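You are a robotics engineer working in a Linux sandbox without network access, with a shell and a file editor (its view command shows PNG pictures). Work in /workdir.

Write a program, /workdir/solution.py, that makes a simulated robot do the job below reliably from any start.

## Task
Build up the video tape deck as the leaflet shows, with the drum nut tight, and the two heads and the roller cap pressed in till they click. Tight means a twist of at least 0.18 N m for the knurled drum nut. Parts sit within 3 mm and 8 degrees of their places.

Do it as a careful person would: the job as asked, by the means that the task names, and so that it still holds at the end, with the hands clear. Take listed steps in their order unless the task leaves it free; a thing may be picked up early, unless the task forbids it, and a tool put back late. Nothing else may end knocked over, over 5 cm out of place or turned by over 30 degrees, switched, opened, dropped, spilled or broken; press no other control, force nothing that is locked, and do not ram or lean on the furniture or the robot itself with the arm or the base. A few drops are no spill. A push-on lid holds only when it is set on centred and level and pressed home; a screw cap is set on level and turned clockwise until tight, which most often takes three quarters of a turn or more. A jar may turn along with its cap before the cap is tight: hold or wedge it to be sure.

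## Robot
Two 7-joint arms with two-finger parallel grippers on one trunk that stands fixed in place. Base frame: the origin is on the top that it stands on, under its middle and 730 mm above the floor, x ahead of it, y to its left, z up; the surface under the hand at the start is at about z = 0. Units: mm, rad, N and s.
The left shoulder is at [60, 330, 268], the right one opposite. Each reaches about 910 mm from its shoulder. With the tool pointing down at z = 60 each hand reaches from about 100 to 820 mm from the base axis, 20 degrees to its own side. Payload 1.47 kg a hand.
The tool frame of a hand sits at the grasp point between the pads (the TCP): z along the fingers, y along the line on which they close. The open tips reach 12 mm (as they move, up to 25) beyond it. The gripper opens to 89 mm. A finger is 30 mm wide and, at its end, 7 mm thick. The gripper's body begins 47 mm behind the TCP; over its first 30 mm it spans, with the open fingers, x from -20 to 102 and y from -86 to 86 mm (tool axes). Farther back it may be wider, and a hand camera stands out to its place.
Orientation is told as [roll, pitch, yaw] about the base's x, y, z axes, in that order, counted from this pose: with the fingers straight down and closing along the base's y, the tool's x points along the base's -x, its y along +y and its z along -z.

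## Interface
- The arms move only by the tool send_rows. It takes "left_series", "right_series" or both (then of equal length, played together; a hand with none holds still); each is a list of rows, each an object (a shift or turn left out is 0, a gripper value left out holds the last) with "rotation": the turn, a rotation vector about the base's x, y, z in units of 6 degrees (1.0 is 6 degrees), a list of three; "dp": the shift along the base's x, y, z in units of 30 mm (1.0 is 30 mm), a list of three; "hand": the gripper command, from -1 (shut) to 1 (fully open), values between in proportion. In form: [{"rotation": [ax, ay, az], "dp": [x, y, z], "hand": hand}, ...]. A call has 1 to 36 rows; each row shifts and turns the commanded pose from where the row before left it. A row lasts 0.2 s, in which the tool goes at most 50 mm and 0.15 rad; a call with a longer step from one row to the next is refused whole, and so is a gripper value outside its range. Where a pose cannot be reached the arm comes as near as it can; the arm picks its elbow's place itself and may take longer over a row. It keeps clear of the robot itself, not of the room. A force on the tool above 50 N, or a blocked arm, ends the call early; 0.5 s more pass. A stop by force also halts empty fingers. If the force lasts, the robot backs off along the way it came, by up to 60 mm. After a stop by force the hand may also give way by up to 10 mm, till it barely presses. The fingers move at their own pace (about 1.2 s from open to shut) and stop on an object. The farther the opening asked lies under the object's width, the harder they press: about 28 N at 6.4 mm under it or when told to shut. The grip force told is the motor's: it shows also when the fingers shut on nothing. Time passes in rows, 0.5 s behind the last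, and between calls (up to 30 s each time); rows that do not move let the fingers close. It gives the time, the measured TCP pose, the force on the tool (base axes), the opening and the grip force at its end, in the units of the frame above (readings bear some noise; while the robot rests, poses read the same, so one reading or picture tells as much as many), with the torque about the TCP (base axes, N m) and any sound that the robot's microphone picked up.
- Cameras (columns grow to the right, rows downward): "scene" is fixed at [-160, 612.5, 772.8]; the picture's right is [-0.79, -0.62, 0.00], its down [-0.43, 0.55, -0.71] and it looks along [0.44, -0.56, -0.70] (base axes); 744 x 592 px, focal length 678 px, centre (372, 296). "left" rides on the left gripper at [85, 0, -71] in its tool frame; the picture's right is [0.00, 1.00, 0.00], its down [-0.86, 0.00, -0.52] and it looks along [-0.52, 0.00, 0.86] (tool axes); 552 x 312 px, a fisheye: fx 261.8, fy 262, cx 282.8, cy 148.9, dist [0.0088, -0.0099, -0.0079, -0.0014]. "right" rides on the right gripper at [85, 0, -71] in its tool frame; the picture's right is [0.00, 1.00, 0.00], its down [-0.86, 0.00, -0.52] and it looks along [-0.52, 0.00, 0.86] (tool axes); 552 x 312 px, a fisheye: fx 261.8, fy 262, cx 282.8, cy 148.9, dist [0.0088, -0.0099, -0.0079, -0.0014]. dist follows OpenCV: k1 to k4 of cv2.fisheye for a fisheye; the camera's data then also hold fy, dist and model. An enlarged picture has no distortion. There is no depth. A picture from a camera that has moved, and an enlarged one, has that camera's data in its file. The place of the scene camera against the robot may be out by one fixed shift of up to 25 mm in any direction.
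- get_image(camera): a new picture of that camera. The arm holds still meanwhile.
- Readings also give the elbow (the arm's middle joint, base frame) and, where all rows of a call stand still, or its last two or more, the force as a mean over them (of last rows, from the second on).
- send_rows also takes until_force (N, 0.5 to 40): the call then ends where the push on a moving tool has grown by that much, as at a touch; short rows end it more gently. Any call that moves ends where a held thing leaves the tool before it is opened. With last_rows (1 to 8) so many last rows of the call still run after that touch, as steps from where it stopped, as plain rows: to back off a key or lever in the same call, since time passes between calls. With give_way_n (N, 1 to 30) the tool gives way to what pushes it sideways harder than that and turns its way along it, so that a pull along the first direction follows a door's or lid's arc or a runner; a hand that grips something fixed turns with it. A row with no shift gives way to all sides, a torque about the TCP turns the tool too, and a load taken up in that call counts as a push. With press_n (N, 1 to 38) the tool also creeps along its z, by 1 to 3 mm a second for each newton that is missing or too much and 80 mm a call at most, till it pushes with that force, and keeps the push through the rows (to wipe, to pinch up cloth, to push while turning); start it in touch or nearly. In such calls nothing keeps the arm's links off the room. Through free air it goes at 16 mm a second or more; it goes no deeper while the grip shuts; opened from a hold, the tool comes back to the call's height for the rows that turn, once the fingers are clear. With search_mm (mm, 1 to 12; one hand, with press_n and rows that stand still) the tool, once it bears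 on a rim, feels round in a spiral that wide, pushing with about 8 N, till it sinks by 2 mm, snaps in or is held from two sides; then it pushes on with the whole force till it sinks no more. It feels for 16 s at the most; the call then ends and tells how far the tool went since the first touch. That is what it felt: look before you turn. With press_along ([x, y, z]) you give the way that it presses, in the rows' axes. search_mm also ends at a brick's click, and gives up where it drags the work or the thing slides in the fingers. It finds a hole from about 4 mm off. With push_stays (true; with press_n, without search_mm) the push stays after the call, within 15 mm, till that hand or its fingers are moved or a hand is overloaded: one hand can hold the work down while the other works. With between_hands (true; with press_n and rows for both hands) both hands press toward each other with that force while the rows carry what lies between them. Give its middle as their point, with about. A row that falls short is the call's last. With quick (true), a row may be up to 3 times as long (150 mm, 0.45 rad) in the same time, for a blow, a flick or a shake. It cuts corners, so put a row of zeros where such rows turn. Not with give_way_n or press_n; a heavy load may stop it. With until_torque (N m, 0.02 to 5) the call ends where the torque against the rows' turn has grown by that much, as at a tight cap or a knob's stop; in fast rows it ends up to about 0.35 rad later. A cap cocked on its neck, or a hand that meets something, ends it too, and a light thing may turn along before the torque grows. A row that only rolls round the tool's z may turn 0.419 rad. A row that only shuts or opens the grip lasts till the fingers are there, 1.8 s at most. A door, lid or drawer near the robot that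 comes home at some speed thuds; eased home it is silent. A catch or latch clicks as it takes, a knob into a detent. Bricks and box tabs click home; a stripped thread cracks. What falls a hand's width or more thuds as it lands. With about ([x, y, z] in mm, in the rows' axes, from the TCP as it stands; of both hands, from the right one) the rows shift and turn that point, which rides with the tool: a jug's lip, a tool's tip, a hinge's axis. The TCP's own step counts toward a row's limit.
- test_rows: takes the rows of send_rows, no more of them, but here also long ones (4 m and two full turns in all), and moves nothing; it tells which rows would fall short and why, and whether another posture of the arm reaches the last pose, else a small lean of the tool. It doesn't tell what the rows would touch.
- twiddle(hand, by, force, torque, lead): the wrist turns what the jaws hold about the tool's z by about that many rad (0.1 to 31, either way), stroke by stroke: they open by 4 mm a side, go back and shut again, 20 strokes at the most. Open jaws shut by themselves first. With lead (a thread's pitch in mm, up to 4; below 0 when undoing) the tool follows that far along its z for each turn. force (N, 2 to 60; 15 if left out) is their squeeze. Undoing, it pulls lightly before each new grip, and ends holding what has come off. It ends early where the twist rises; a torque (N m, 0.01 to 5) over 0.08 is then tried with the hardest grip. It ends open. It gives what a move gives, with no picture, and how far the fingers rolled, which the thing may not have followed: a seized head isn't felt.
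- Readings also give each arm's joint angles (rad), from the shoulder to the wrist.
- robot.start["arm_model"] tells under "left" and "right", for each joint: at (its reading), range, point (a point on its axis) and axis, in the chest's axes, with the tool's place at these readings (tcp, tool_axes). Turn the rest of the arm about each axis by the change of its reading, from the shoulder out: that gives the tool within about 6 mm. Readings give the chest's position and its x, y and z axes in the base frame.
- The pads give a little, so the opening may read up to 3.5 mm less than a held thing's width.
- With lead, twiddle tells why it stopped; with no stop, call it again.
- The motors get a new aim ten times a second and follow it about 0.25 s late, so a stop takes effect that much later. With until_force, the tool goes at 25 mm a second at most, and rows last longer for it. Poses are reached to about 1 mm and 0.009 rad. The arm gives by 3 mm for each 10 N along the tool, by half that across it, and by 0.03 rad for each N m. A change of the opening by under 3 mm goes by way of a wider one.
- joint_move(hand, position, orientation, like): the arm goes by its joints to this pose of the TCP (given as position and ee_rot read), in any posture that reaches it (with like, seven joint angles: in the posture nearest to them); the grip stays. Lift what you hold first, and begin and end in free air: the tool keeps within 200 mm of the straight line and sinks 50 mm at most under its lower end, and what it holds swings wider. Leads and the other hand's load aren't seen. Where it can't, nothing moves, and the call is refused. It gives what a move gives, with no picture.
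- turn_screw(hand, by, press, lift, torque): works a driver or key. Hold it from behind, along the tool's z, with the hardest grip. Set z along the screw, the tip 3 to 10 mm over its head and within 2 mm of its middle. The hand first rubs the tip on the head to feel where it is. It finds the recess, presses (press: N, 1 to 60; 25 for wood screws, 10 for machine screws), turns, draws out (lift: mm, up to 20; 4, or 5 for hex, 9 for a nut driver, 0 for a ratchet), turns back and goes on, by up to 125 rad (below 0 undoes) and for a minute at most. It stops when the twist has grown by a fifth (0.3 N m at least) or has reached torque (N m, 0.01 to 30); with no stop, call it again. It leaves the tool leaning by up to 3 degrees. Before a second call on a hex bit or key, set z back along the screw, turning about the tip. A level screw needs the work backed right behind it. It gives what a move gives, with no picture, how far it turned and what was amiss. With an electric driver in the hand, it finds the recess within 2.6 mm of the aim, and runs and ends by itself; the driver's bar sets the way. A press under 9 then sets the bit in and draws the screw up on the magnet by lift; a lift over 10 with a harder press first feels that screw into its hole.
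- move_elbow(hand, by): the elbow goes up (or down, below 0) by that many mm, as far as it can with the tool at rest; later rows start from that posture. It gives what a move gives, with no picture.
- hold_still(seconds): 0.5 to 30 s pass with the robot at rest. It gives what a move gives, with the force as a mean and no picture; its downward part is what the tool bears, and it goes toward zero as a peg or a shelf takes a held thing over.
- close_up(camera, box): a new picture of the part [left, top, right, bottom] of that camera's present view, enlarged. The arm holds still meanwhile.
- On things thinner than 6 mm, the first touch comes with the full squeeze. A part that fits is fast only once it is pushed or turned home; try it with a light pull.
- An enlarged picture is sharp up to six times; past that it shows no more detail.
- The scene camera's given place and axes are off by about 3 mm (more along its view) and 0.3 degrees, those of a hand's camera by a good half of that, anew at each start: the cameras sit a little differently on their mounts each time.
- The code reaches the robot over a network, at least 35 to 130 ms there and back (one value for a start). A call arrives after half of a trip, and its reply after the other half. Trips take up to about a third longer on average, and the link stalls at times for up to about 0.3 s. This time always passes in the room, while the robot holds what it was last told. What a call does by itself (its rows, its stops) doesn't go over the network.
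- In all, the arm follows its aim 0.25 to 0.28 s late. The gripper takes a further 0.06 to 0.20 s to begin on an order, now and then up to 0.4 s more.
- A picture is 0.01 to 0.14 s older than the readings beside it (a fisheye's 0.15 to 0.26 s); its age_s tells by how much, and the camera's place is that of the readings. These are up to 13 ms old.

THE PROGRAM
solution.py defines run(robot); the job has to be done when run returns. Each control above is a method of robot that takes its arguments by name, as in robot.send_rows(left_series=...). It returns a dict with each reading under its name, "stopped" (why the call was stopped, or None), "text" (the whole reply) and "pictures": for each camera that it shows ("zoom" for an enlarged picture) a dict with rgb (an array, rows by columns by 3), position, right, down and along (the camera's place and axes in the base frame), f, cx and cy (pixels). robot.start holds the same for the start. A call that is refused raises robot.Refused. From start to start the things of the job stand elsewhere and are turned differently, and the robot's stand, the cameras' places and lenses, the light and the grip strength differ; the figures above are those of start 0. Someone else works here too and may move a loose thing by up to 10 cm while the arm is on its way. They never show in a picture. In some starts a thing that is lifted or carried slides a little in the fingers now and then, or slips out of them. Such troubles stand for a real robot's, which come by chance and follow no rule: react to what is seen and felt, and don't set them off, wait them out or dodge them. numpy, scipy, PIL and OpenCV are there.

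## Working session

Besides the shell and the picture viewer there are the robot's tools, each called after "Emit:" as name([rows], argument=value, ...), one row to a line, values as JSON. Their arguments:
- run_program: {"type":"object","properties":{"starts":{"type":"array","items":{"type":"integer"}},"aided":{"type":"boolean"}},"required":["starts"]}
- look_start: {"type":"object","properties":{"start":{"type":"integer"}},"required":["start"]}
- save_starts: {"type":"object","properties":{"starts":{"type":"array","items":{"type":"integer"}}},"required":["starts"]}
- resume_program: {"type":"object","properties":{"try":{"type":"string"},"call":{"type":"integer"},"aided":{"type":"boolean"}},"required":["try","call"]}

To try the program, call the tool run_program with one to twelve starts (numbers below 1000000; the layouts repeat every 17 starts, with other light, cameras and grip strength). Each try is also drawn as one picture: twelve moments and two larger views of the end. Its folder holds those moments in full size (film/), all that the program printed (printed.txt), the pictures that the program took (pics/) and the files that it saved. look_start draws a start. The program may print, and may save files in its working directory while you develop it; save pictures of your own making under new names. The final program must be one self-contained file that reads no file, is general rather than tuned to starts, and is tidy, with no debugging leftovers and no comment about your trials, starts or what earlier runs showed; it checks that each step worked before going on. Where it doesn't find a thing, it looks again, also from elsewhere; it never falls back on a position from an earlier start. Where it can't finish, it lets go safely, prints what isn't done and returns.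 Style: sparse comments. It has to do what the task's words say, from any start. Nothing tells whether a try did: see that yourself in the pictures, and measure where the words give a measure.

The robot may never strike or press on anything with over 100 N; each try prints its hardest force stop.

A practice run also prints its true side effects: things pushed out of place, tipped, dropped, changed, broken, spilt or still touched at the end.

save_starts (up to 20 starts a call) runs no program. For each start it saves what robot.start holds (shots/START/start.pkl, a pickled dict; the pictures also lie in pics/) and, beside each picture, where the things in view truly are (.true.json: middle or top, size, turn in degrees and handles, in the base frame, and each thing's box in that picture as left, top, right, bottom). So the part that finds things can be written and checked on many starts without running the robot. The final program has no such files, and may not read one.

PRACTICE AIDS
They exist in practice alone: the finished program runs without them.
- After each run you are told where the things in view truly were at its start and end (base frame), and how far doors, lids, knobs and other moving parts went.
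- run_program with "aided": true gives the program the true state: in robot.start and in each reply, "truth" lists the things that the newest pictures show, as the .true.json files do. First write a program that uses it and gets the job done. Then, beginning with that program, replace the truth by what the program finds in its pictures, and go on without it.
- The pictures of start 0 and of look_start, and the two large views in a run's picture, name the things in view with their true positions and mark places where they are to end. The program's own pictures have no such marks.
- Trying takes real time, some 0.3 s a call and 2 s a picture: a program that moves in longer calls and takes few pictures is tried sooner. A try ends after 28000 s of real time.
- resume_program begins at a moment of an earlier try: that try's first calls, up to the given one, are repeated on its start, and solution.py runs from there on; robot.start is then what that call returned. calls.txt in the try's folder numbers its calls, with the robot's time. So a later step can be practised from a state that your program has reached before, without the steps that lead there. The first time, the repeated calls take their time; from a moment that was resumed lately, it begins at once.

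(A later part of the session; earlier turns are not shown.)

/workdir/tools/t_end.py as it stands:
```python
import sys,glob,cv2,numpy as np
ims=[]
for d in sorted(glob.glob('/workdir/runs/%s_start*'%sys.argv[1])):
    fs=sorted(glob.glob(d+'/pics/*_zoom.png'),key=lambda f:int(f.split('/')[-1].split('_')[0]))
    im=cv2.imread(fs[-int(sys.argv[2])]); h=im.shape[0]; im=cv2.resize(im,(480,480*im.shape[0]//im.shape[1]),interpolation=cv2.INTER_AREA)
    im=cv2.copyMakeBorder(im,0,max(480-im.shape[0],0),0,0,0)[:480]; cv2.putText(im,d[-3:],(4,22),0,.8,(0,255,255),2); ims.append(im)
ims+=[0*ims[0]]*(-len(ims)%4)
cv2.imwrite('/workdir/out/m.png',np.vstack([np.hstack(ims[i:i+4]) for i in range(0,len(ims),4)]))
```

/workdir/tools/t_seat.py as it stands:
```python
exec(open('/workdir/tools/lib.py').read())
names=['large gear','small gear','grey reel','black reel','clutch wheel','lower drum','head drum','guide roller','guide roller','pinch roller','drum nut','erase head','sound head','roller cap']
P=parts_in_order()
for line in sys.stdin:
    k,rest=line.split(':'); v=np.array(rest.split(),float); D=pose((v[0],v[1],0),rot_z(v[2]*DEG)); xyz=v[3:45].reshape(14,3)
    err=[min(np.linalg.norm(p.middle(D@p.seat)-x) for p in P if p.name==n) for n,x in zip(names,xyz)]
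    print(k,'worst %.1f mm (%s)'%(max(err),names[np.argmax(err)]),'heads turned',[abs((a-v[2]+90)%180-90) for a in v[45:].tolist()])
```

View /workdir/runs/040_start155/film.png

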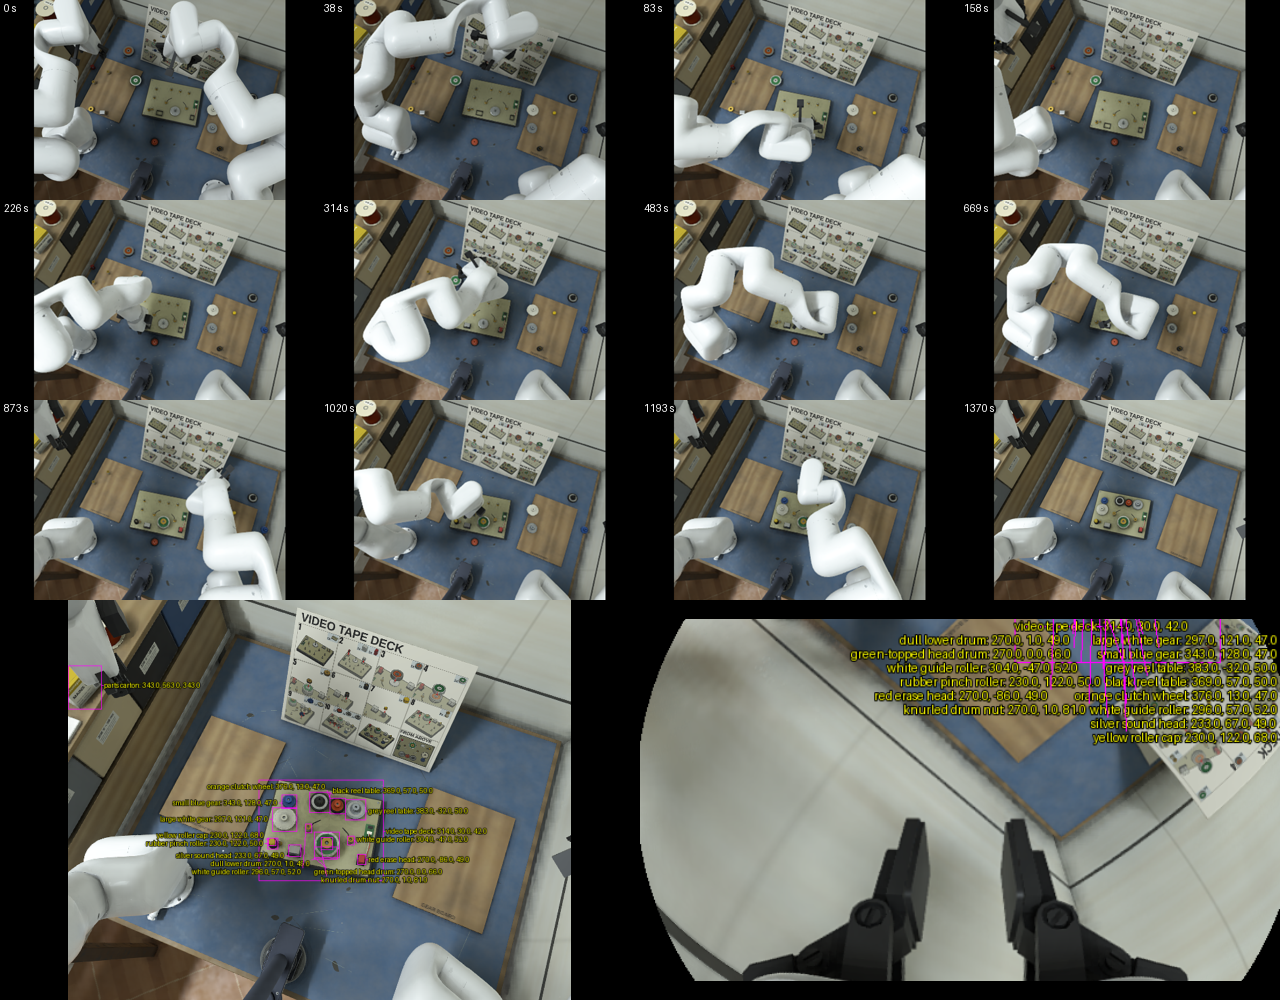

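Emit:
run_program(starts=[160,161,162,163,164,165,166,167,168,169])

```text
start 160: the program ran to its end; ended at 1532 s after 813 calls; force stops 0; side effects: none; picture: runs/041_start160/film.png
truly, at the start (base frame, mm): video tape deck middle [228.0, -29.0, 42.0], turned -3.0 degrees; large white gear middle [499.0, -415.0, 15.0], turned -80.0 degrees; small blue gear middle [166.0, -253.0, 17.0], turned -103.0 degrees; grey reel table middle [305.0, -251.0, 22.0], turned -62.0 degrees; black reel table middle [307.0, -366.0, 22.0], turned 79.0 degrees; orange clutch wheel middle [248.0, -480.0, 14.0], turned 132.0 degrees; dull lower drum middle [462.0, 355.0, 18.0], turned 32.0 degrees; green-topped head drum middle [281.0, 380.0, 17.0], turned 150.0 degrees; white guide roller middle [192.0, 116.0, 13.0], turned 60.0 degrees; white guide roller middle [234.0, 302.0, 22.0], turned 91.0 degrees; rubber pinch roller middle [346.0, -174.0, 11.0], turned -133.0 degrees; knurled drum nut middle [334.0, 183.0, 16.0], turned 83.0 degrees; red erase head middle [220.0, 178.0, 24.0], turned 138.0 degrees; silver sound head middle [515.0, 218.0, 15.0], turned 38.0 degrees; yellow roller cap middle [422.0, -494.0, 6.0], turned 102.0 degrees; parts carton middle [293.0, 513.0, 343.0], turned 170.0 degrees
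truly, at the end (base frame, mm): video tape deck middle [228.0, -29.0, 42.0], turned -3.0 degrees; large white gear middle [320.0, -31.0, 47.0], turned -49.0 degrees; small blue gear middle [318.0, -77.0, 47.0], turned -121.0 degrees; grey reel table middle [154.0, -84.0, 50.0], turned 40.0 degrees; black reel table middle [243.0, -88.0, 50.0], turned 167.0 degrees; orange clutch wheel middle [198.0, -86.0, 47.0], turned 69.0 degrees; dull lower drum middle [208.0, 19.0, 49.0], turned -32.0 degrees; green-topped head drum middle [208.0, 19.0, 66.0], turned 132.0 degrees; white guide roller middle [258.0, -17.0, 52.0], turned 119.0 degrees; white guide roller middle [155.0, -4.0, 52.0], turned 162.0 degrees; rubber pinch roller middle [335.0, 34.0, 50.0], turned -30.0 degrees; knurled drum nut middle [208.0, 20.0, 81.0], turned -3.0 degrees; red erase head middle [123.0, 37.0, 49.0], turned 178.0 degrees; silver sound head middle [281.0, 42.0, 49.0], turned -3.0 degrees; yellow roller cap middle [335.0, 34.0, 68.0], turned -109.0 degrees; parts carton middle [293.0, 513.0, 343.0], turned 170.0 degrees
sound head: it is no longer where it was
drum nut: tightened with 0.32 N m
small gear: stopped (left hand): the held thing left the tool
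the deck is built

start 161: the program ran to its end; ended at 1310 s after 714 calls; force stops 0; side effects: none; picture: runs/041_start161/film.png
truly, at the start (base frame, mm): video tape deck middle [296.0, -12.0, 42.0], turned -10.0 degrees; large white gear middle [569.0, -475.0, 10.0], turned -117.0 degrees; small blue gear middle [464.0, -306.0, 19.0], turned 124.0 degrees; grey reel table middle [357.0, -483.0, 18.0], turned -145.0 degrees; black reel table middle [358.0, -341.0, 22.0], turned -37.0 degrees; orange clutch wheel middle [320.0, -231.0, 15.0], turned -105.0 degrees; dull lower drum middle [358.0, 316.0, 18.0], turned 3.0 degrees; green-topped head drum middle [522.0, 245.0, 17.0], turned 105.0 degrees; white guide roller middle [333.0, 245.0, 22.0], turned 112.0 degrees; white guide roller middle [544.0, 379.0, 13.0], turned -4.0 degrees; rubber pinch roller middle [463.0, -183.0, 11.0], turned 13.0 degrees; knurled drum nut middle [215.0, 283.0, 7.0], turned -88.0 degrees; red erase head middle [252.0, 151.0, 24.0], turned -11.0 degrees; silver sound head middle [361.0, 395.0, 15.0], turned 43.0 degrees; yellow roller cap middle [170.0, -449.0, 6.0], turned -22.0 degrees; parts carton middle [343.0, 513.0, 343.0], turned 170.0 degrees
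truly, at the end (base frame, mm): video tape deck middle [296.0, -12.0, 42.0], turned -10.0 degrees; large white gear middle [387.0, -25.0, 47.0], turned -48.0 degrees; small blue gear middle [379.0, -71.0, 47.0], turned 159.0 degrees; grey reel table middle [215.0, -57.0, 50.0], turned -79.0 degrees; black reel table middle [304.0, -72.0, 50.0], turned 13.0 degrees; orange clutch wheel middle [259.0, -65.0, 47.0], turned -87.0 degrees; dull lower drum middle [282.0, 39.0, 49.0], turned -23.0 degrees; green-topped head drum middle [282.0, 39.0, 66.0], turned 95.0 degrees; white guide roller middle [226.0, 22.0, 52.0], turned 12.0 degrees; white guide roller middle [328.0, -3.0, 52.0], turned 1.0 degrees; rubber pinch roller middle [410.0, 38.0, 50.0], turned -176.0 degrees; knurled drum nut middle [282.0, 39.0, 81.0], turned -82.0 degrees; red erase head middle [199.0, 67.0, 49.0], turned -10.0 degrees; silver sound head middle [357.0, 53.0, 49.0], turned 170.0 degrees; yellow roller cap middle [410.0, 38.0, 68.0], turned 118.0 degrees; parts carton middle [343.0, 513.0, 343.0], turned 170.0 degrees
drum nut: tightened with 0.34 N m
the deck is built

start 162: the program ran to its end; ended at 1388 s after 766 calls; force stops 0; side effects: none; picture: runs/041_start162/film.png
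truly, at the start (base frame, mm): video tape deck middle [335.0, -8.0, 42.0], turned -12.0 degrees; large white gear middle [512.0, -245.0, 17.0], turned 84.0 degrees; small blue gear middle [496.0, -321.0, 19.0], turned -145.0 degrees; grey reel table middle [420.0, -182.0, 21.0], turned 102.0 degrees; black reel table middle [431.0, -282.0, 22.0], turned -169.0 degrees; orange clutch wheel middle [214.0, -272.0, 19.0], turned 104.0 degrees; dull lower drum middle [214.0, 234.0, 18.0], turned -149.0 degrees; green-topped head drum middle [557.0, 305.0, 8.0], turned 85.0 degrees; white guide roller middle [267.0, 341.0, 22.0], turned 155.0 degrees; white guide roller middle [416.0, 321.0, 22.0], turned -81.0 degrees; rubber pinch roller middle [338.0, -167.0, 11.0], turned 115.0 degrees; knurled drum nut middle [326.0, 224.0, 16.0], turned -84.0 degrees; red erase head middle [212.0, 387.0, 24.0], turned 25.0 degrees; silver sound head middle [431.0, 234.0, 24.0], turned 87.0 degrees; yellow roller cap middle [237.0, -446.0, 6.0], turned -28.0 degrees; thick copper wire spool middle [463.0, 566.0, 345.0], turned 86.0 degrees
truly, at the end (base frame, mm): video tape deck middle [335.0, -8.0, 42.0], turned -12.0 degrees; large white gear middle [425.0, -25.0, 47.0], turned 125.0 degrees; small blue gear middle [416.0, -70.0, 47.0], turned -126.0 degrees; grey reel table middle [253.0, -49.0, 50.0], turned 101.0 degrees; black reel table middle [341.0, -68.0, 50.0], turned -121.0 degrees; orange clutch wheel middle [297.0, -58.0, 47.0], turned 137.0 degrees; dull lower drum middle [324.0, 44.0, 49.0], turned -57.0 degrees; green-topped head drum middle [324.0, 44.0, 66.0], turned 58.0 degrees; white guide roller middle [368.0, 0.0, 52.0], turned -37.0 degrees; white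 guide roller middle [268.0, 29.0, 52.0], turned 131.0 degrees; rubber pinch roller middle [452.0, 36.0, 50.0], turned 72.0 degrees; knurled drum nut middle [324.0, 44.0, 81.0], turned -121.0 degrees; red erase head middle [243.0, 76.0, 49.0], turned -12.0 degrees; silver sound head middle [400.0, 54.0, 49.0], turned -12.0 degrees; yellow roller cap middle [451.0, 36.0, 68.0], turned 141.0 degrees; parts carton middle [343.0, 563.0, 343.0], turned 170.0 degrees
drum nut: tightened with 0.30 N m
roller cap: it is no longer where it was
the deck is built

start 163: the program ran to its end; ended at 1499 s after 831 calls; force stops 0; side effects: none; picture: runs/041_start163/film.png
truly, at the start (base frame, mm): video tape deck middle [418.0, -16.0, 42.0], turned -88.0 degrees; large white gear middle [212.0, -403.0, 19.0], turned -177.0 degrees; small blue gear middle [213.0, -191.0, 10.0], turned -72.0 degrees; grey reel table middle [450.0, -241.0, 22.0], turned -170.0 degrees; black reel table middle [476.0, -347.0, 22.0], turned 84.0 degrees; orange clutch wheel middle [197.0, 0.0, 10.0], turned -1.0 degrees; dull lower drum middle [520.0, 321.0, 18.0], turned -69.0 degrees; green-topped head drum middle [343.0, 448.0, 8.0], turned -94.0 degrees; white guide roller middle [371.0, 243.0, 22.0], turned 48.0 degrees; white guide roller middle [186.0, 370.0, 13.0], turned -17.0 degrees; rubber pinch roller middle [401.0, -186.0, 11.0], turned -58.0 degrees; knurled drum nut middle [281.0, 282.0, 16.0], turned 178.0 degrees; red erase head middle [233.0, 193.0, 24.0], turned 78.0 degrees; silver sound head middle [407.0, 300.0, 24.0], turned 114.0 degrees; yellow roller cap middle [403.0, -446.0, 6.0], turned -68.0 degrees; parts carton middle [343.0,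 563.0, 343.0], turned 170.0 degrees
truly, at the end (base frame, mm): video tape deck middle [418.0, -16.0, 42.0], turned -88.0 degrees; large white gear middle [422.0, -108.0, 47.0], turned -70.0 degrees; small blue gear middle [376.0, -110.0, 47.0], turned -21.0 degrees; grey reel table middle [358.0, 54.0, 50.0], turned -144.0 degrees; black reel table middle [360.0, -35.0, 50.0], turned 130.0 degrees; orange clutch wheel middle [359.0, 9.0, 47.0], turned -44.0 degrees; dull lower drum middle [465.0, 7.0, 49.0], turned -99.0 degrees; green-topped head drum middle [465.0, 7.0, 66.0], turned 162.0 degrees; white guide roller middle [433.0, -46.0, 52.0], turned 138.0 degrees; white guide roller middle [437.0, 59.0, 52.0], turned 150.0 degrees; rubber pinch roller middle [488.0, -118.0, 50.0], turned -26.0 degrees; knurled drum nut middle [465.0, 7.0, 81.0], turned 107.0 degrees; red erase head middle [477.0, 93.0, 49.0], turned 91.0 degrees; silver sound head middle [493.0, -64.0, 49.0], turned 92.0 degrees; yellow roller cap middle [489.0, -118.0, 68.0], turned -37.0 degrees; parts carton middle [343.0, 563.0, 343.0], turned 170.0 degrees
drum nut: tightened with 0.31 N m
the deck is built

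start 164: the program ran to its end; ended at 1552 s after 840 calls; force stops 0; side effects: none; picture: runs/041_start164/film.png
truly, at the start (base frame, mm): video tape deck middle [260.0, -13.0, 42.0], turned -12.0 degrees; large white gear middle [435.0, -212.0, 19.0], turned 67.0 degrees; small blue gear middle [178.0, -293.0, 19.0], turned -156.0 degrees; grey reel table middle [272.0, -361.0, 22.0], turned 91.0 degrees; black reel table middle [176.0, -209.0, 22.0], turned 83.0 degrees; orange clutch wheel middle [344.0, -391.0, 19.0], turned 150.0 degrees; dull lower drum middle [274.0, 184.0, 16.0], turned -133.0 degrees; green-topped head drum middle [371.0, 207.0, 17.0], turned 67.0 degrees; white guide roller middle [517.0, 379.0, 13.0], turned -4.0 degrees; white guide roller middle [478.0, 21.0, 13.0], turned -157.0 degrees; rubber pinch roller middle [161.0, -351.0, 20.0], turned -75.0 degrees; knurled drum nut middle [431.0, 382.0, 16.0], turned -88.0 degrees; red erase head middle [161.0, 205.0, 9.0], turned 80.0 degrees; silver sound head middle [457.0, 275.0, 24.0], turned -86.0 degrees; yellow roller cap middle [431.0, -314.0, 15.0], turned -174.0 degrees; drum and head board middle [333.0, 305.0, 5.0], turned -88.0 degrees
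truly, at the end (base frame, mm): video tape deck middle [260.0, -13.0, 42.0], turned -12.0 degrees; large white gear middle [351.0, -30.0, 47.0], turned 105.0 degrees; small blue gear middle [341.0, -75.0, 47.0], turned -168.0 degrees; grey reel table middle [178.0, -56.0, 50.0], turned 35.0 degrees; black reel table middle [266.0, -74.0, 50.0], turned 43.0 degrees; orange clutch wheel middle [222.0, -65.0, 47.0], turned 130.0 degrees; dull lower drum middle [248.0, 38.0, 49.0], turned -117.0 degrees; green-topped head drum middle [249.0, 38.0, 66.0], turned 25.0 degrees; white guide roller middle [293.0, -6.0, 52.0], turned 162.0 degrees; white guide roller middle [192.0, 23.0, 52.0], turned -124.0 degrees; rubber pinch roller middle [376.0, 32.0, 50.0], turned -24.0 degrees; knurled drum nut middle [248.0, 38.0, 81.0], turned 132.0 degrees; red erase head middle [167.0, 69.0, 49.0], turned 168.0 degrees; silver sound head middle [324.0, 49.0, 49.0], turned 168.0 degrees; yellow roller cap middle [376.0, 32.0, 68.0], turned -36.0 degrees; insulated wire reel middle [586.0, 554.0, 333.0], turned -128.0 degrees
sound head: it is no longer where it was
drum nut: tightened with 0.30 N m
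large gear: stopped in row 15 (right hand): the held thing left the tool
the deck is built

start 165: the program ran to its end; ended at 1473 s after 815 calls; force stops 0; side effects: none; picture: runs/041_start165/film.png
truly, at the start (base frame, mm): video tape deck middle [380.0, 11.0, 42.0], turned -92.0 degrees; large white gear middle [438.0, -313.0, 19.0], turned 36.0 degrees; small blue gear middle [297.0, -411.0, 19.0], turned 173.0 degrees; grey reel table middle [225.0, -372.0, 22.0], turned 142.0 degrees; black reel table middle [187.0, -55.0, 13.0], turned 46.0 degrees; orange clutch wheel middle [476.0, -218.0, 16.0], turned 44.0 degrees; dull lower drum middle [295.0, 323.0, 18.0], turned 12.0 degrees; green-topped head drum middle [441.0, 204.0, 17.0], turned -114.0 degrees; white guide roller middle [513.0, 419.0, 13.0], turned 30.0 degrees; white guide roller middle [532.0, 255.0, 13.0], turned -70.0 degrees; rubber pinch roller middle [203.0, -240.0, 10.0], turned -97.0 degrees; knurled drum nut middle [360.0, 448.0, 7.0], turned 107.0 degrees; red erase head middle [236.0, 296.0, 24.0], turned 104.0 degrees; silver sound head middle [237.0, 169.0, 9.0], turned 136.0 degrees; yellow roller cap middle [354.0, -414.0, 15.0], turned 2.0 degrees; drum and head board middle [346.0, 301.0, 5.0], turned -91.0 degrees
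truly, at the end (base frame, mm): video tape deck middle [380.0, 11.0, 42.0], turned -92.0 degrees; large white gear middle [379.0, -81.0, 47.0], turned 78.0 degrees; small blue gear middle [333.0, -79.0, 47.0], turned -129.0 degrees; grey reel table middle [325.0, 85.0, 50.0], turned -25.0 degrees; black reel table middle [322.0, -5.0, 50.0], turned 29.0 degrees; orange clutch wheel middle [324.0, 40.0, 47.0], turned 64.0 degrees; dull lower drum middle [429.0, 31.0, 49.0], turned -20.0 degrees; green-topped head drum middle [429.0, 31.0, 66.0], turned -87.0 degrees; white guide roller middle [405.0, 84.0, 52.0], turned -46.0 degrees; white guide roller middle [394.0, -19.0, 52.0], turned 95.0 degrees; rubber pinch roller middle [445.0, -95.0, 50.0], turned 23.0 degrees; knurled drum nut middle [429.0, 31.0, 81.0], turned 35.0 degrees; red erase head middle [446.0, 117.0, 49.0], turned 88.0 degrees; silver sound head middle [452.0, -42.0, 49.0], turned -92.0 degrees; yellow roller cap middle [444.0, -95.0, 68.0], turned 76.0 degrees; parts carton middle [343.0, 563.0, 343.0], turned 170.0 degrees
drum nut: tightened with 0.31 N m
the deck is built

start 166: the program ran to its end; ended at 1476 s after 796 calls; force stops 0; side effects: none; picture: runs/041_start166/film.png
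truly, at the start (base frame, mm): video tape deck middle [297.0, 22.0, 42.0], turned -162.0 degrees; large white gear middle [443.0, -419.0, 19.0], turned -70.0 degrees; small blue gear middle [297.0, -301.0, 19.0], turned 93.0 degrees; grey reel table middle [569.0, -281.0, 13.0], turned 75.0 degrees; black reel table middle [396.0, -285.0, 22.0], turned 142.0 degrees; orange clutch wheel middle [239.0, -302.0, 19.0], turned 15.0 degrees; dull lower drum middle [269.0, 349.0, 18.0], turned 30.0 degrees; green-topped head drum middle [250.0, 263.0, 17.0], turned 94.0 degrees; white guide roller middle [525.0, 9.0, 13.0], turned -23.0 degrees; white guide roller middle [251.0, 173.0, 7.0], turned 179.0 degrees; rubber pinch roller middle [515.0, -100.0, 11.0], turned 132.0 degrees; knurled drum nut middle [626.0, 342.0, 7.0], turned 100.0 degrees; red erase head middle [94.0, 183.0, 15.0], turned -159.0 degrees; silver sound head middle [604.0, 280.0, 15.0], turned 7.0 degrees; yellow roller cap middle [298.0, -423.0, 15.0], turned -15.0 degrees; parts carton middle [343.0, 563.0, 343.0], turned 170.0 degrees
truly, at the end (base frame, mm): video tape deck middle [297.0, 22.0, 42.0], turned -162.0 degrees; large white gear middle [211.0, -9.0, 47.0], turned 25.0 degrees; small blue gear middle [196.0, 34.0, 47.0], turned 71.0 degrees; grey reel table middle [348.0, 100.0, 50.0], turned 123.0 degrees; black reel table middle [262.0, 71.0, 50.0], turned -125.0 degrees; orange clutch wheel middle [305.0, 86.0, 47.0], turned 108.0 degrees; dull lower drum middle [334.0, -17.0, 49.0], turned 78.0 degrees; green-topped head drum middle [334.0, -17.0, 66.0], turned 37.0 degrees; white guide roller middle [273.0, -1.0, 52.0], turned -19.0 degrees; white guide roller middle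 [375.0, 24.0, 52.0], turned 103.0 degrees; rubber pinch roller middle [220.0, -76.0, 50.0], turned 151.0 degrees; knurled drum nut middle [333.0, -17.0, 81.0], turned 20.0 degrees; red erase head middle [419.0, -3.0, 49.0], turned 18.0 degrees; silver sound head middle [273.0, -64.0, 49.0], turned -161.0 degrees; yellow roller cap middle [220.0, -76.0, 68.0], turned 79.0 degrees; parts carton middle [343.0, 563.0, 343.0], turned 170.0 degrees
drum nut: tightened with 0.31 N m
the deck is built

start 167: the program ran to its end; ended at 1334 s after 766 calls; force stops 0; side effects: none; picture: runs/041_start167/film.png
truly, at the start (base frame, mm): video tape deck middle [330.0, -46.0, 42.0], turned -88.0 degrees; large white gear middle [479.0, -446.0, 19.0], turned 6.0 degrees; small blue gear middle [382.0, -378.0, 19.0], turned -108.0 degrees; grey reel table middle [452.0, -333.0, 22.0], turned 78.0 degrees; black reel table middle [350.0, -469.0, 22.0], turned 16.0 degrees; orange clutch wheel middle [269.0, -368.0, 19.0], turned 83.0 degrees; dull lower drum middle [417.0, 377.0, 18.0], turned -155.0 degrees; green-topped head drum middle [140.0, -78.0, 8.0], turned -37.0 degrees; white guide roller middle [419.0, 268.0, 22.0], turned -23.0 degrees; white guide roller middle [166.0, 78.0, 13.0], turned 51.0 degrees; rubber pinch roller middle [180.0, -165.0, 11.0], turned 160.0 degrees; knurled drum nut middle [264.0, 157.0, 16.0], turned 43.0 degrees; red erase head middle [483.0, 205.0, 15.0], turned 138.0 degrees; silver sound head middle [308.0, 406.0, 15.0], turned 91.0 degrees; yellow roller cap middle [367.0, -214.0, 6.0], turned -135.0 degrees; tape deck leaflet middle [605.0, -50.0, 133.0], turned -90.0 degrees
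truly, at the end (base frame, mm): video tape deck middle [330.0, -46.0, 42.0], turned -88.0 degrees; large white gear middle [335.0, -139.0, 47.0], turned 43.0 degrees; small blue gear middle [288.0, -140.0, 47.0], turned -46.0 degrees; grey reel table middle [269.0, 24.0, 50.0], turned 170.0 degrees; black reel table middle [272.0, -66.0, 50.0], turned 86.0 degrees; orange clutch wheel middle [271.0, -21.0, 47.0], turned 175.0 degrees; dull lower drum middle [377.0, -23.0, 49.0], turned -138.0 degrees; green-topped head drum middle [377.0, -22.0, 66.0], turned 126.0 degrees; white guide roller middle [345.0, -76.0, 52.0], turned -111.0 degrees; white guide roller middle [349.0, 29.0, 52.0], turned 83.0 degrees; rubber pinch roller middle [401.0, -148.0, 50.0], turned 116.0 degrees; knurled drum nut middle [377.0, -23.0, 81.0], turned 24.0 degrees; red erase head middle [388.0, 64.0, 49.0], turned 92.0 degrees; silver sound head middle [405.0, -94.0, 50.0], turned -88.0 degrees; yellow roller cap middle [401.0, -148.0, 68.0], turned -132.0 degrees; insulated wire reel middle [586.0, 504.0, 333.0], turned -128.0 degrees
drum nut: tightened with 0.34 N m
the deck is built

start 168: the program ran to its end; ended at 1425 s after 810 calls; force stops 0; side effects: none; picture: runs/041_start168/film.png
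truly, at the start (base frame, mm): video tape deck middle [205.0, 12.0, 42.0], turned 107.0 degrees; large white gear middle [461.0, -197.0, 19.0], turned 100.0 degrees; small blue gear middle [241.0, -348.0, 19.0], turned 50.0 degrees; grey reel table middle [310.0, -224.0, 22.0], turned -100.0 degrees; black reel table middle [320.0, -403.0, 22.0], turned -153.0 degrees; orange clutch wheel middle [227.0, -186.0, 17.0], turned -44.0 degrees; dull lower drum middle [273.0, 232.0, 18.0], turned -117.0 degrees; green-topped head drum middle [504.0, 260.0, 17.0], turned 136.0 degrees; white guide roller middle [148.0, 256.0, 13.0], turned -177.0 degrees; white guide roller middle [481.0, 445.0, 13.0], turned -30.0 degrees; rubber pinch roller middle [472.0, -258.0, 20.0], turned 52.0 degrees; knurled drum nut middle [270.0, 444.0, 7.0], turned -49.0 degrees; red erase head middle [508.0, 64.0, 15.0], turned -27.0 degrees; silver sound head middle [409.0, 48.0, 15.0], turned -20.0 degrees; yellow roller cap middle [223.0, -295.0, 15.0], turned 101.0 degrees; tape deck leaflet middle [645.0, -12.0, 133.0], turned -91.0 degrees
truly, at the end (base frame, mm): video tape deck middle [205.0, 12.0, 42.0], turned 107.0 degrees; large white gear middle [177.0, 99.0, 47.0], turned -152.0 degrees; small blue gear middle [221.0, 113.0, 47.0], turned -7.0 degrees; grey reel table middle [281.0, -41.0, 50.0], turned -68.0 degrees; black reel table middle [255.0, 46.0, 50.0], turned -31.0 degrees; orange clutch wheel middle [268.0, 3.0, 47.0], turned -52.0 degrees; dull lower drum middle [165.0, -24.0, 49.0], turned -73.0 degrees; green-topped head drum middle [165.0, -23.0, 66.0], turned 20.0 degrees; white guide roller middle [183.0, 36.0, 52.0], turned -105.0 degrees; white guide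 roller middle [205.0, -65.0, 52.0], turned 39.0 degrees; rubber pinch roller middle [110.0, 92.0, 50.0], turned -167.0 degrees; knurled drum nut middle [165.0, -23.0, 81.0], turned 175.0 degrees; red erase head middle [177.0, -110.0, 49.0], turned 107.0 degrees; silver sound head middle [120.0, 38.0, 49.0], turned -73.0 degrees; yellow roller cap middle [110.0, 92.0, 68.0], turned 74.0 degrees; parts carton middle [343.0, 563.0, 343.0], turned 170.0 degrees
drum nut: tightened with 0.31 N m
the deck is built

start 169: the program ran to its end; ended at 1511 s after 787 calls; force stops 0; side effects: none; picture: runs/041_start169/film.png
truly, at the start (base frame, mm): video tape deck middle [376.0, -24.0, 42.0], turned 3.0 degrees; large white gear middle [512.0, -468.0, 10.0], turned -44.0 degrees; small blue gear middle [521.0, -370.0, 16.0], turned -142.0 degrees; grey reel table middle [165.0, -159.0, 13.0], turned 13.0 degrees; black reel table middle [487.0, -280.0, 22.0], turned -101.0 degrees; orange clutch wheel middle [219.0, -352.0, 19.0], turned 37.0 degrees; dull lower drum middle [448.0, 313.0, 18.0], turned -112.0 degrees; green-topped head drum middle [322.0, 187.0, 17.0], turned -58.0 degrees; white guide roller middle [251.0, 305.0, 22.0], turned -103.0 degrees; white guide roller middle [184.0, 79.0, 13.0], turned 127.0 degrees; rubber pinch roller middle [507.0, -227.0, 20.0], turned 121.0 degrees; knurled drum nut middle [463.0, 394.0, 11.0], turned 114.0 degrees; red erase head middle [307.0, 258.0, 24.0], turned 25.0 degrees; silver sound head middle [509.0, 162.0, 15.0], turned 94.0 degrees; yellow roller cap middle [190.0, -457.0, 6.0], turned 161.0 degrees; drum and head board middle [311.0, 295.0, 5.0], turned -97.0 degrees
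truly, at the end (base frame, mm): video tape deck middle [376.0, -24.0, 42.0], turned 3.0 degrees; large white gear middle [468.0, -18.0, 47.0], turned 156.0 degrees; small blue gear middle [470.0, -64.0, 47.0], turned -111.0 degrees; grey reel table middle [307.0, -85.0, 50.0], turned -17.0 degrees; black reel table middle [397.0, -81.0, 50.0], turned -64.0 degrees; orange clutch wheel middle [352.0, -83.0, 47.0], turned -170.0 degrees; dull lower drum middle [353.0, 23.0, 49.0], turned -168.0 degrees; green-topped head drum middle [353.0, 23.0, 66.0], turned -71.0 degrees; white guide roller middle [406.0, -8.0, 52.0], turned 175.0 degrees; white guide roller middle [302.0, -5.0, 52.0], turned 145.0 degrees; rubber pinch roller middle [477.0, 49.0, 50.0], turned -104.0 degrees; knurled drum nut middle [352.0, 23.0, 81.0], turned 64.0 degrees; red erase head middle [266.0, 33.0, 49.0], turned 3.0 degrees; silver sound head middle [423.0, 52.0, 49.0], turned 3.0 degrees; yellow roller cap middle [477.0, 49.0, 68.0], turned -76.0 degrees; parts carton middle [343.0, 563.0, 343.0], turned 170.0 degrees
lower drum: it is no longer where it was
drum nut: tightened with 0.34 N m
pinch roller: stopped (right hand): the held thing left the tool
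the deck is built
```

```bash
cd /workdir; python3 tools/t_seat.py <<'E'
160: 228 -29 -3 320 -31 47 318 -77 47 154 -84 50 243 -88 50 198 -86 47 208 19 49 208 19 66 258 -17 52 155 -4 52 335 34 50 208 20 81 123 37 49 281 42 49 335 34 68 178 -3
161: 296 -12 -10 387 -25 47 379 -71 47 215 -57 50 304 -72 50 259 -65 47 282 39 49 282 39 66 226 22 52 328 -3 52 410 38 50 282 39 81 199 67 49 357 53 49 410 38 68 -10 170
162: 335 -8 -12 425 -25 47 416 -70 47 253 -49 50 341 -68 50 297 -58 47 324 44 49 324 44 66 368 0 52 268 29 52 452 36 50 324 44 81 243 76 49 400 54 49 451 36 68 -12 -12
163: 418 -16 -88 422 -108 47 376 -110 47 358 54 50 360 -35 50 359 9 47 465 7 49 465 7 66 433 -46 52 437 59 52 488 -118 50 465 7 81 477 93 49 493 -64 49 489 -118 68 91 92
164: 260 -13 -12 351 -30 47 341 -75 47 178 -56 50 266 -74 50 222 -65 47 248 38 49 249 38 66 293 -6 52 192 23 52 376 32 50 248 38 81 167 69 49 324 49 49 376 32 68 168 168
165: 380 11 -92 379 -81 47 333 -79 47 325 85 50 322 -5 50 324 40 47 429 31 49 429 31 66 405 84 52 394 -19 52 445 -95 50 429 31 81 446 117 49 452 -42 49 444 -95 68 88 -92
166: 297 22 -162 211 -9 47 196 34 47 348 100 50 262 71 50 305 86 47 334 -17 49 334 -17 66 273 -1 52 375 24 52 220 -76 50 333 -17 81 419 -3 49 273 -64 49 220 -76 68 18 -161
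167: 330 -46 -88 335 -139 47 288 -140 47 269 24 50 272 -66 50 271 -21 47 377 -23 49 377 -22 66 345 -76 52 349 29 52 401 -148 50 377 -23 81 388 64 49 405 -94 50 401 -148 68 92 -88
168: 205 12 107 177 99 47 221 113 47 281 -41 50 255 46 50 268 3 47 165 -24 49 165 -23 66 183 36 52 205 -65 52 110 92 50 165 -23 81 177 -110 49 120 38 49 110 92 68 107 -73
169: 376 -24 3 468 -18 47 470 -64 47 307 -85 50 397 -81 50 352 -83 47 353 23 49 353 23 66 406 -8 52 302 -5 52 477 49 50 352 23 81 266 33 49 423 52 49 477 49 68 3 3
E
python3 tools/t_end.py 041 1; cmp solution.py out/final_v2.py && cmp solution.py runs/041_start160/solution.py && echo same; grep -n "open(\|pickle\|imwrite\|^import\|^from\|DEV\|truth" solution.py; grep -c "" solution.py; grep -n "#" solution.py | grep -vi "# -----" | head -30
```

```text
160 worst 1.6 mm (erase head) heads turned [np.float64(1.0), np.float64(0.0)]
161 worst 1.5 mm (roller cap) heads turned [np.float64(0.0), np.float64(0.0)]
162 worst 1.4 mm (pinch roller) heads turned [np.float64(0.0), np.float64(0.0)]
163 worst 1.6 mm (pinch roller) heads turned [np.float64(1.0), np.float64(0.0)]
164 worst 1.3 mm (grey reel) heads turned [np.float64(0.0), np.float64(0.0)]
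165 worst 1.3 mm (guide roller) heads turned [np.float64(0.0), np.float64(0.0)]
166 worst 1.8 mm (roller cap) heads turned [np.float64(0.0), np.float64(1.0)]
167 worst 1.4 mm (sound head) heads turned [np.float64(0.0), np.float64(0.0)]
168 worst 1.2 mm (grey reel) heads turned [np.float64(0.0), np.float64(0.0)]
169 worst 1.6 mm (erase head) heads turned [np.float64(0.0), np.float64(0.0)]
same
2:from contextlib import suppress
3:from itertools import product
5:import cv2
6:import numpy as np
7:from scipy import ndimage
8:from scipy.optimize import linear_sum_assignment
9:from scipy.spatial.transform import Rotation
2146
88:COLOURS = {  # log ratios to the mat: warmth, spread; greenness, its rise with warmth, spread; brightness, spread
353:POSTS = {  # x, y, radius and top of the collar, radius and top of the post
407:        self.keel = keel  # the lean of a wheel that rests upside down on its hub and rim
414:        self.crisp = .37 if 'gear' in name else .62  # the share of its edges that a good picture shows
475:LINKS = [  # link, two ends and radius of each capsule of the right arm; the left is its mirror image
482:LINK_PLAY = np.array([0, 6, 18, 18, 10, 6, 0])  # the robot picks its elbow's place itself
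```

View /workdir/out/m.png

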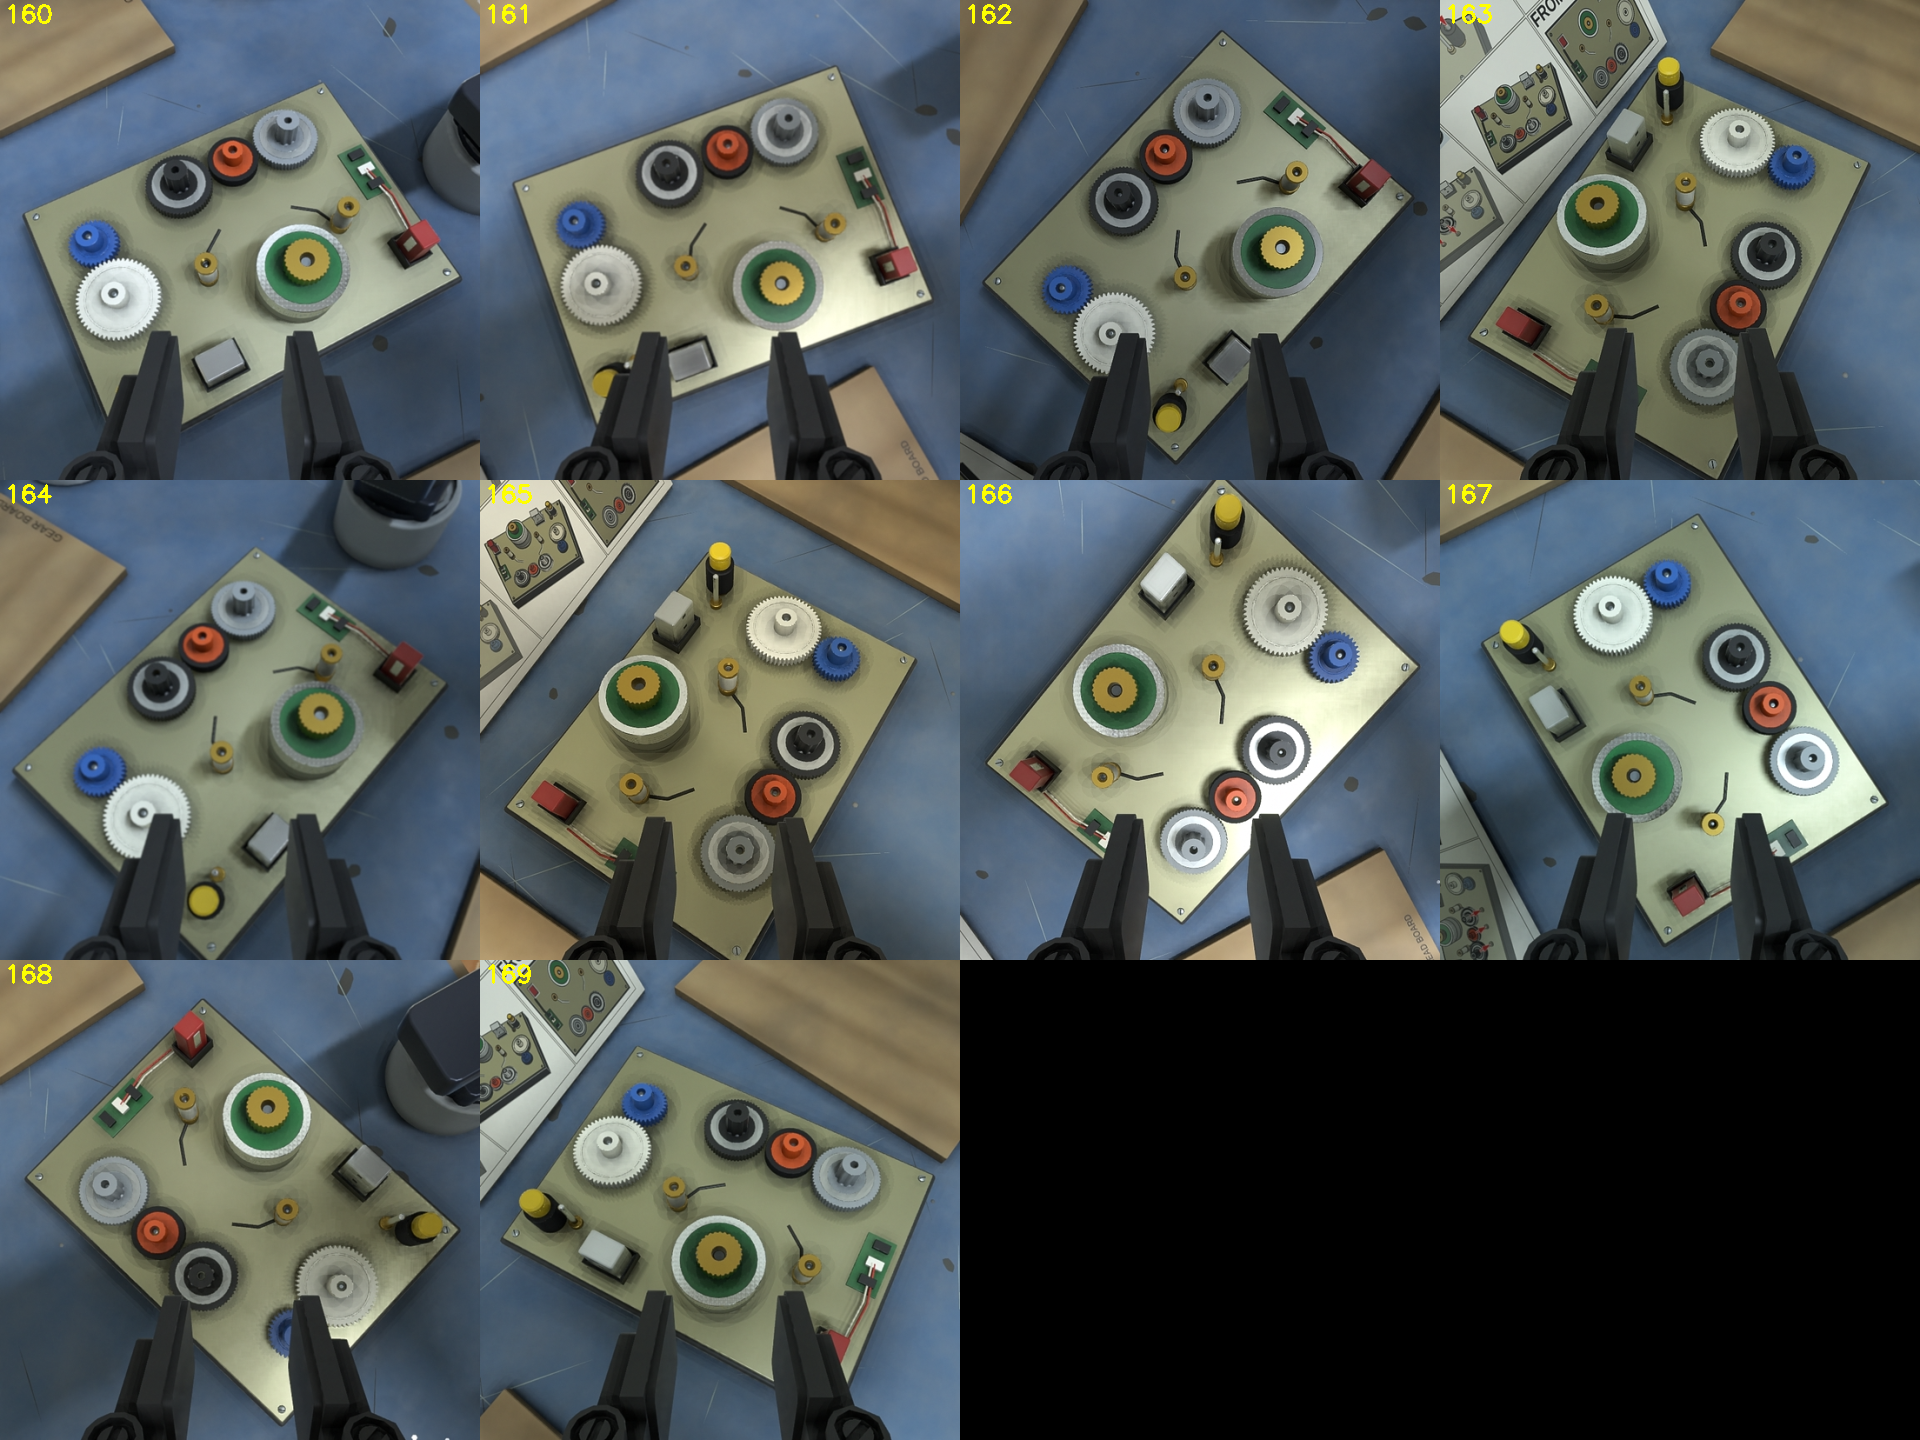

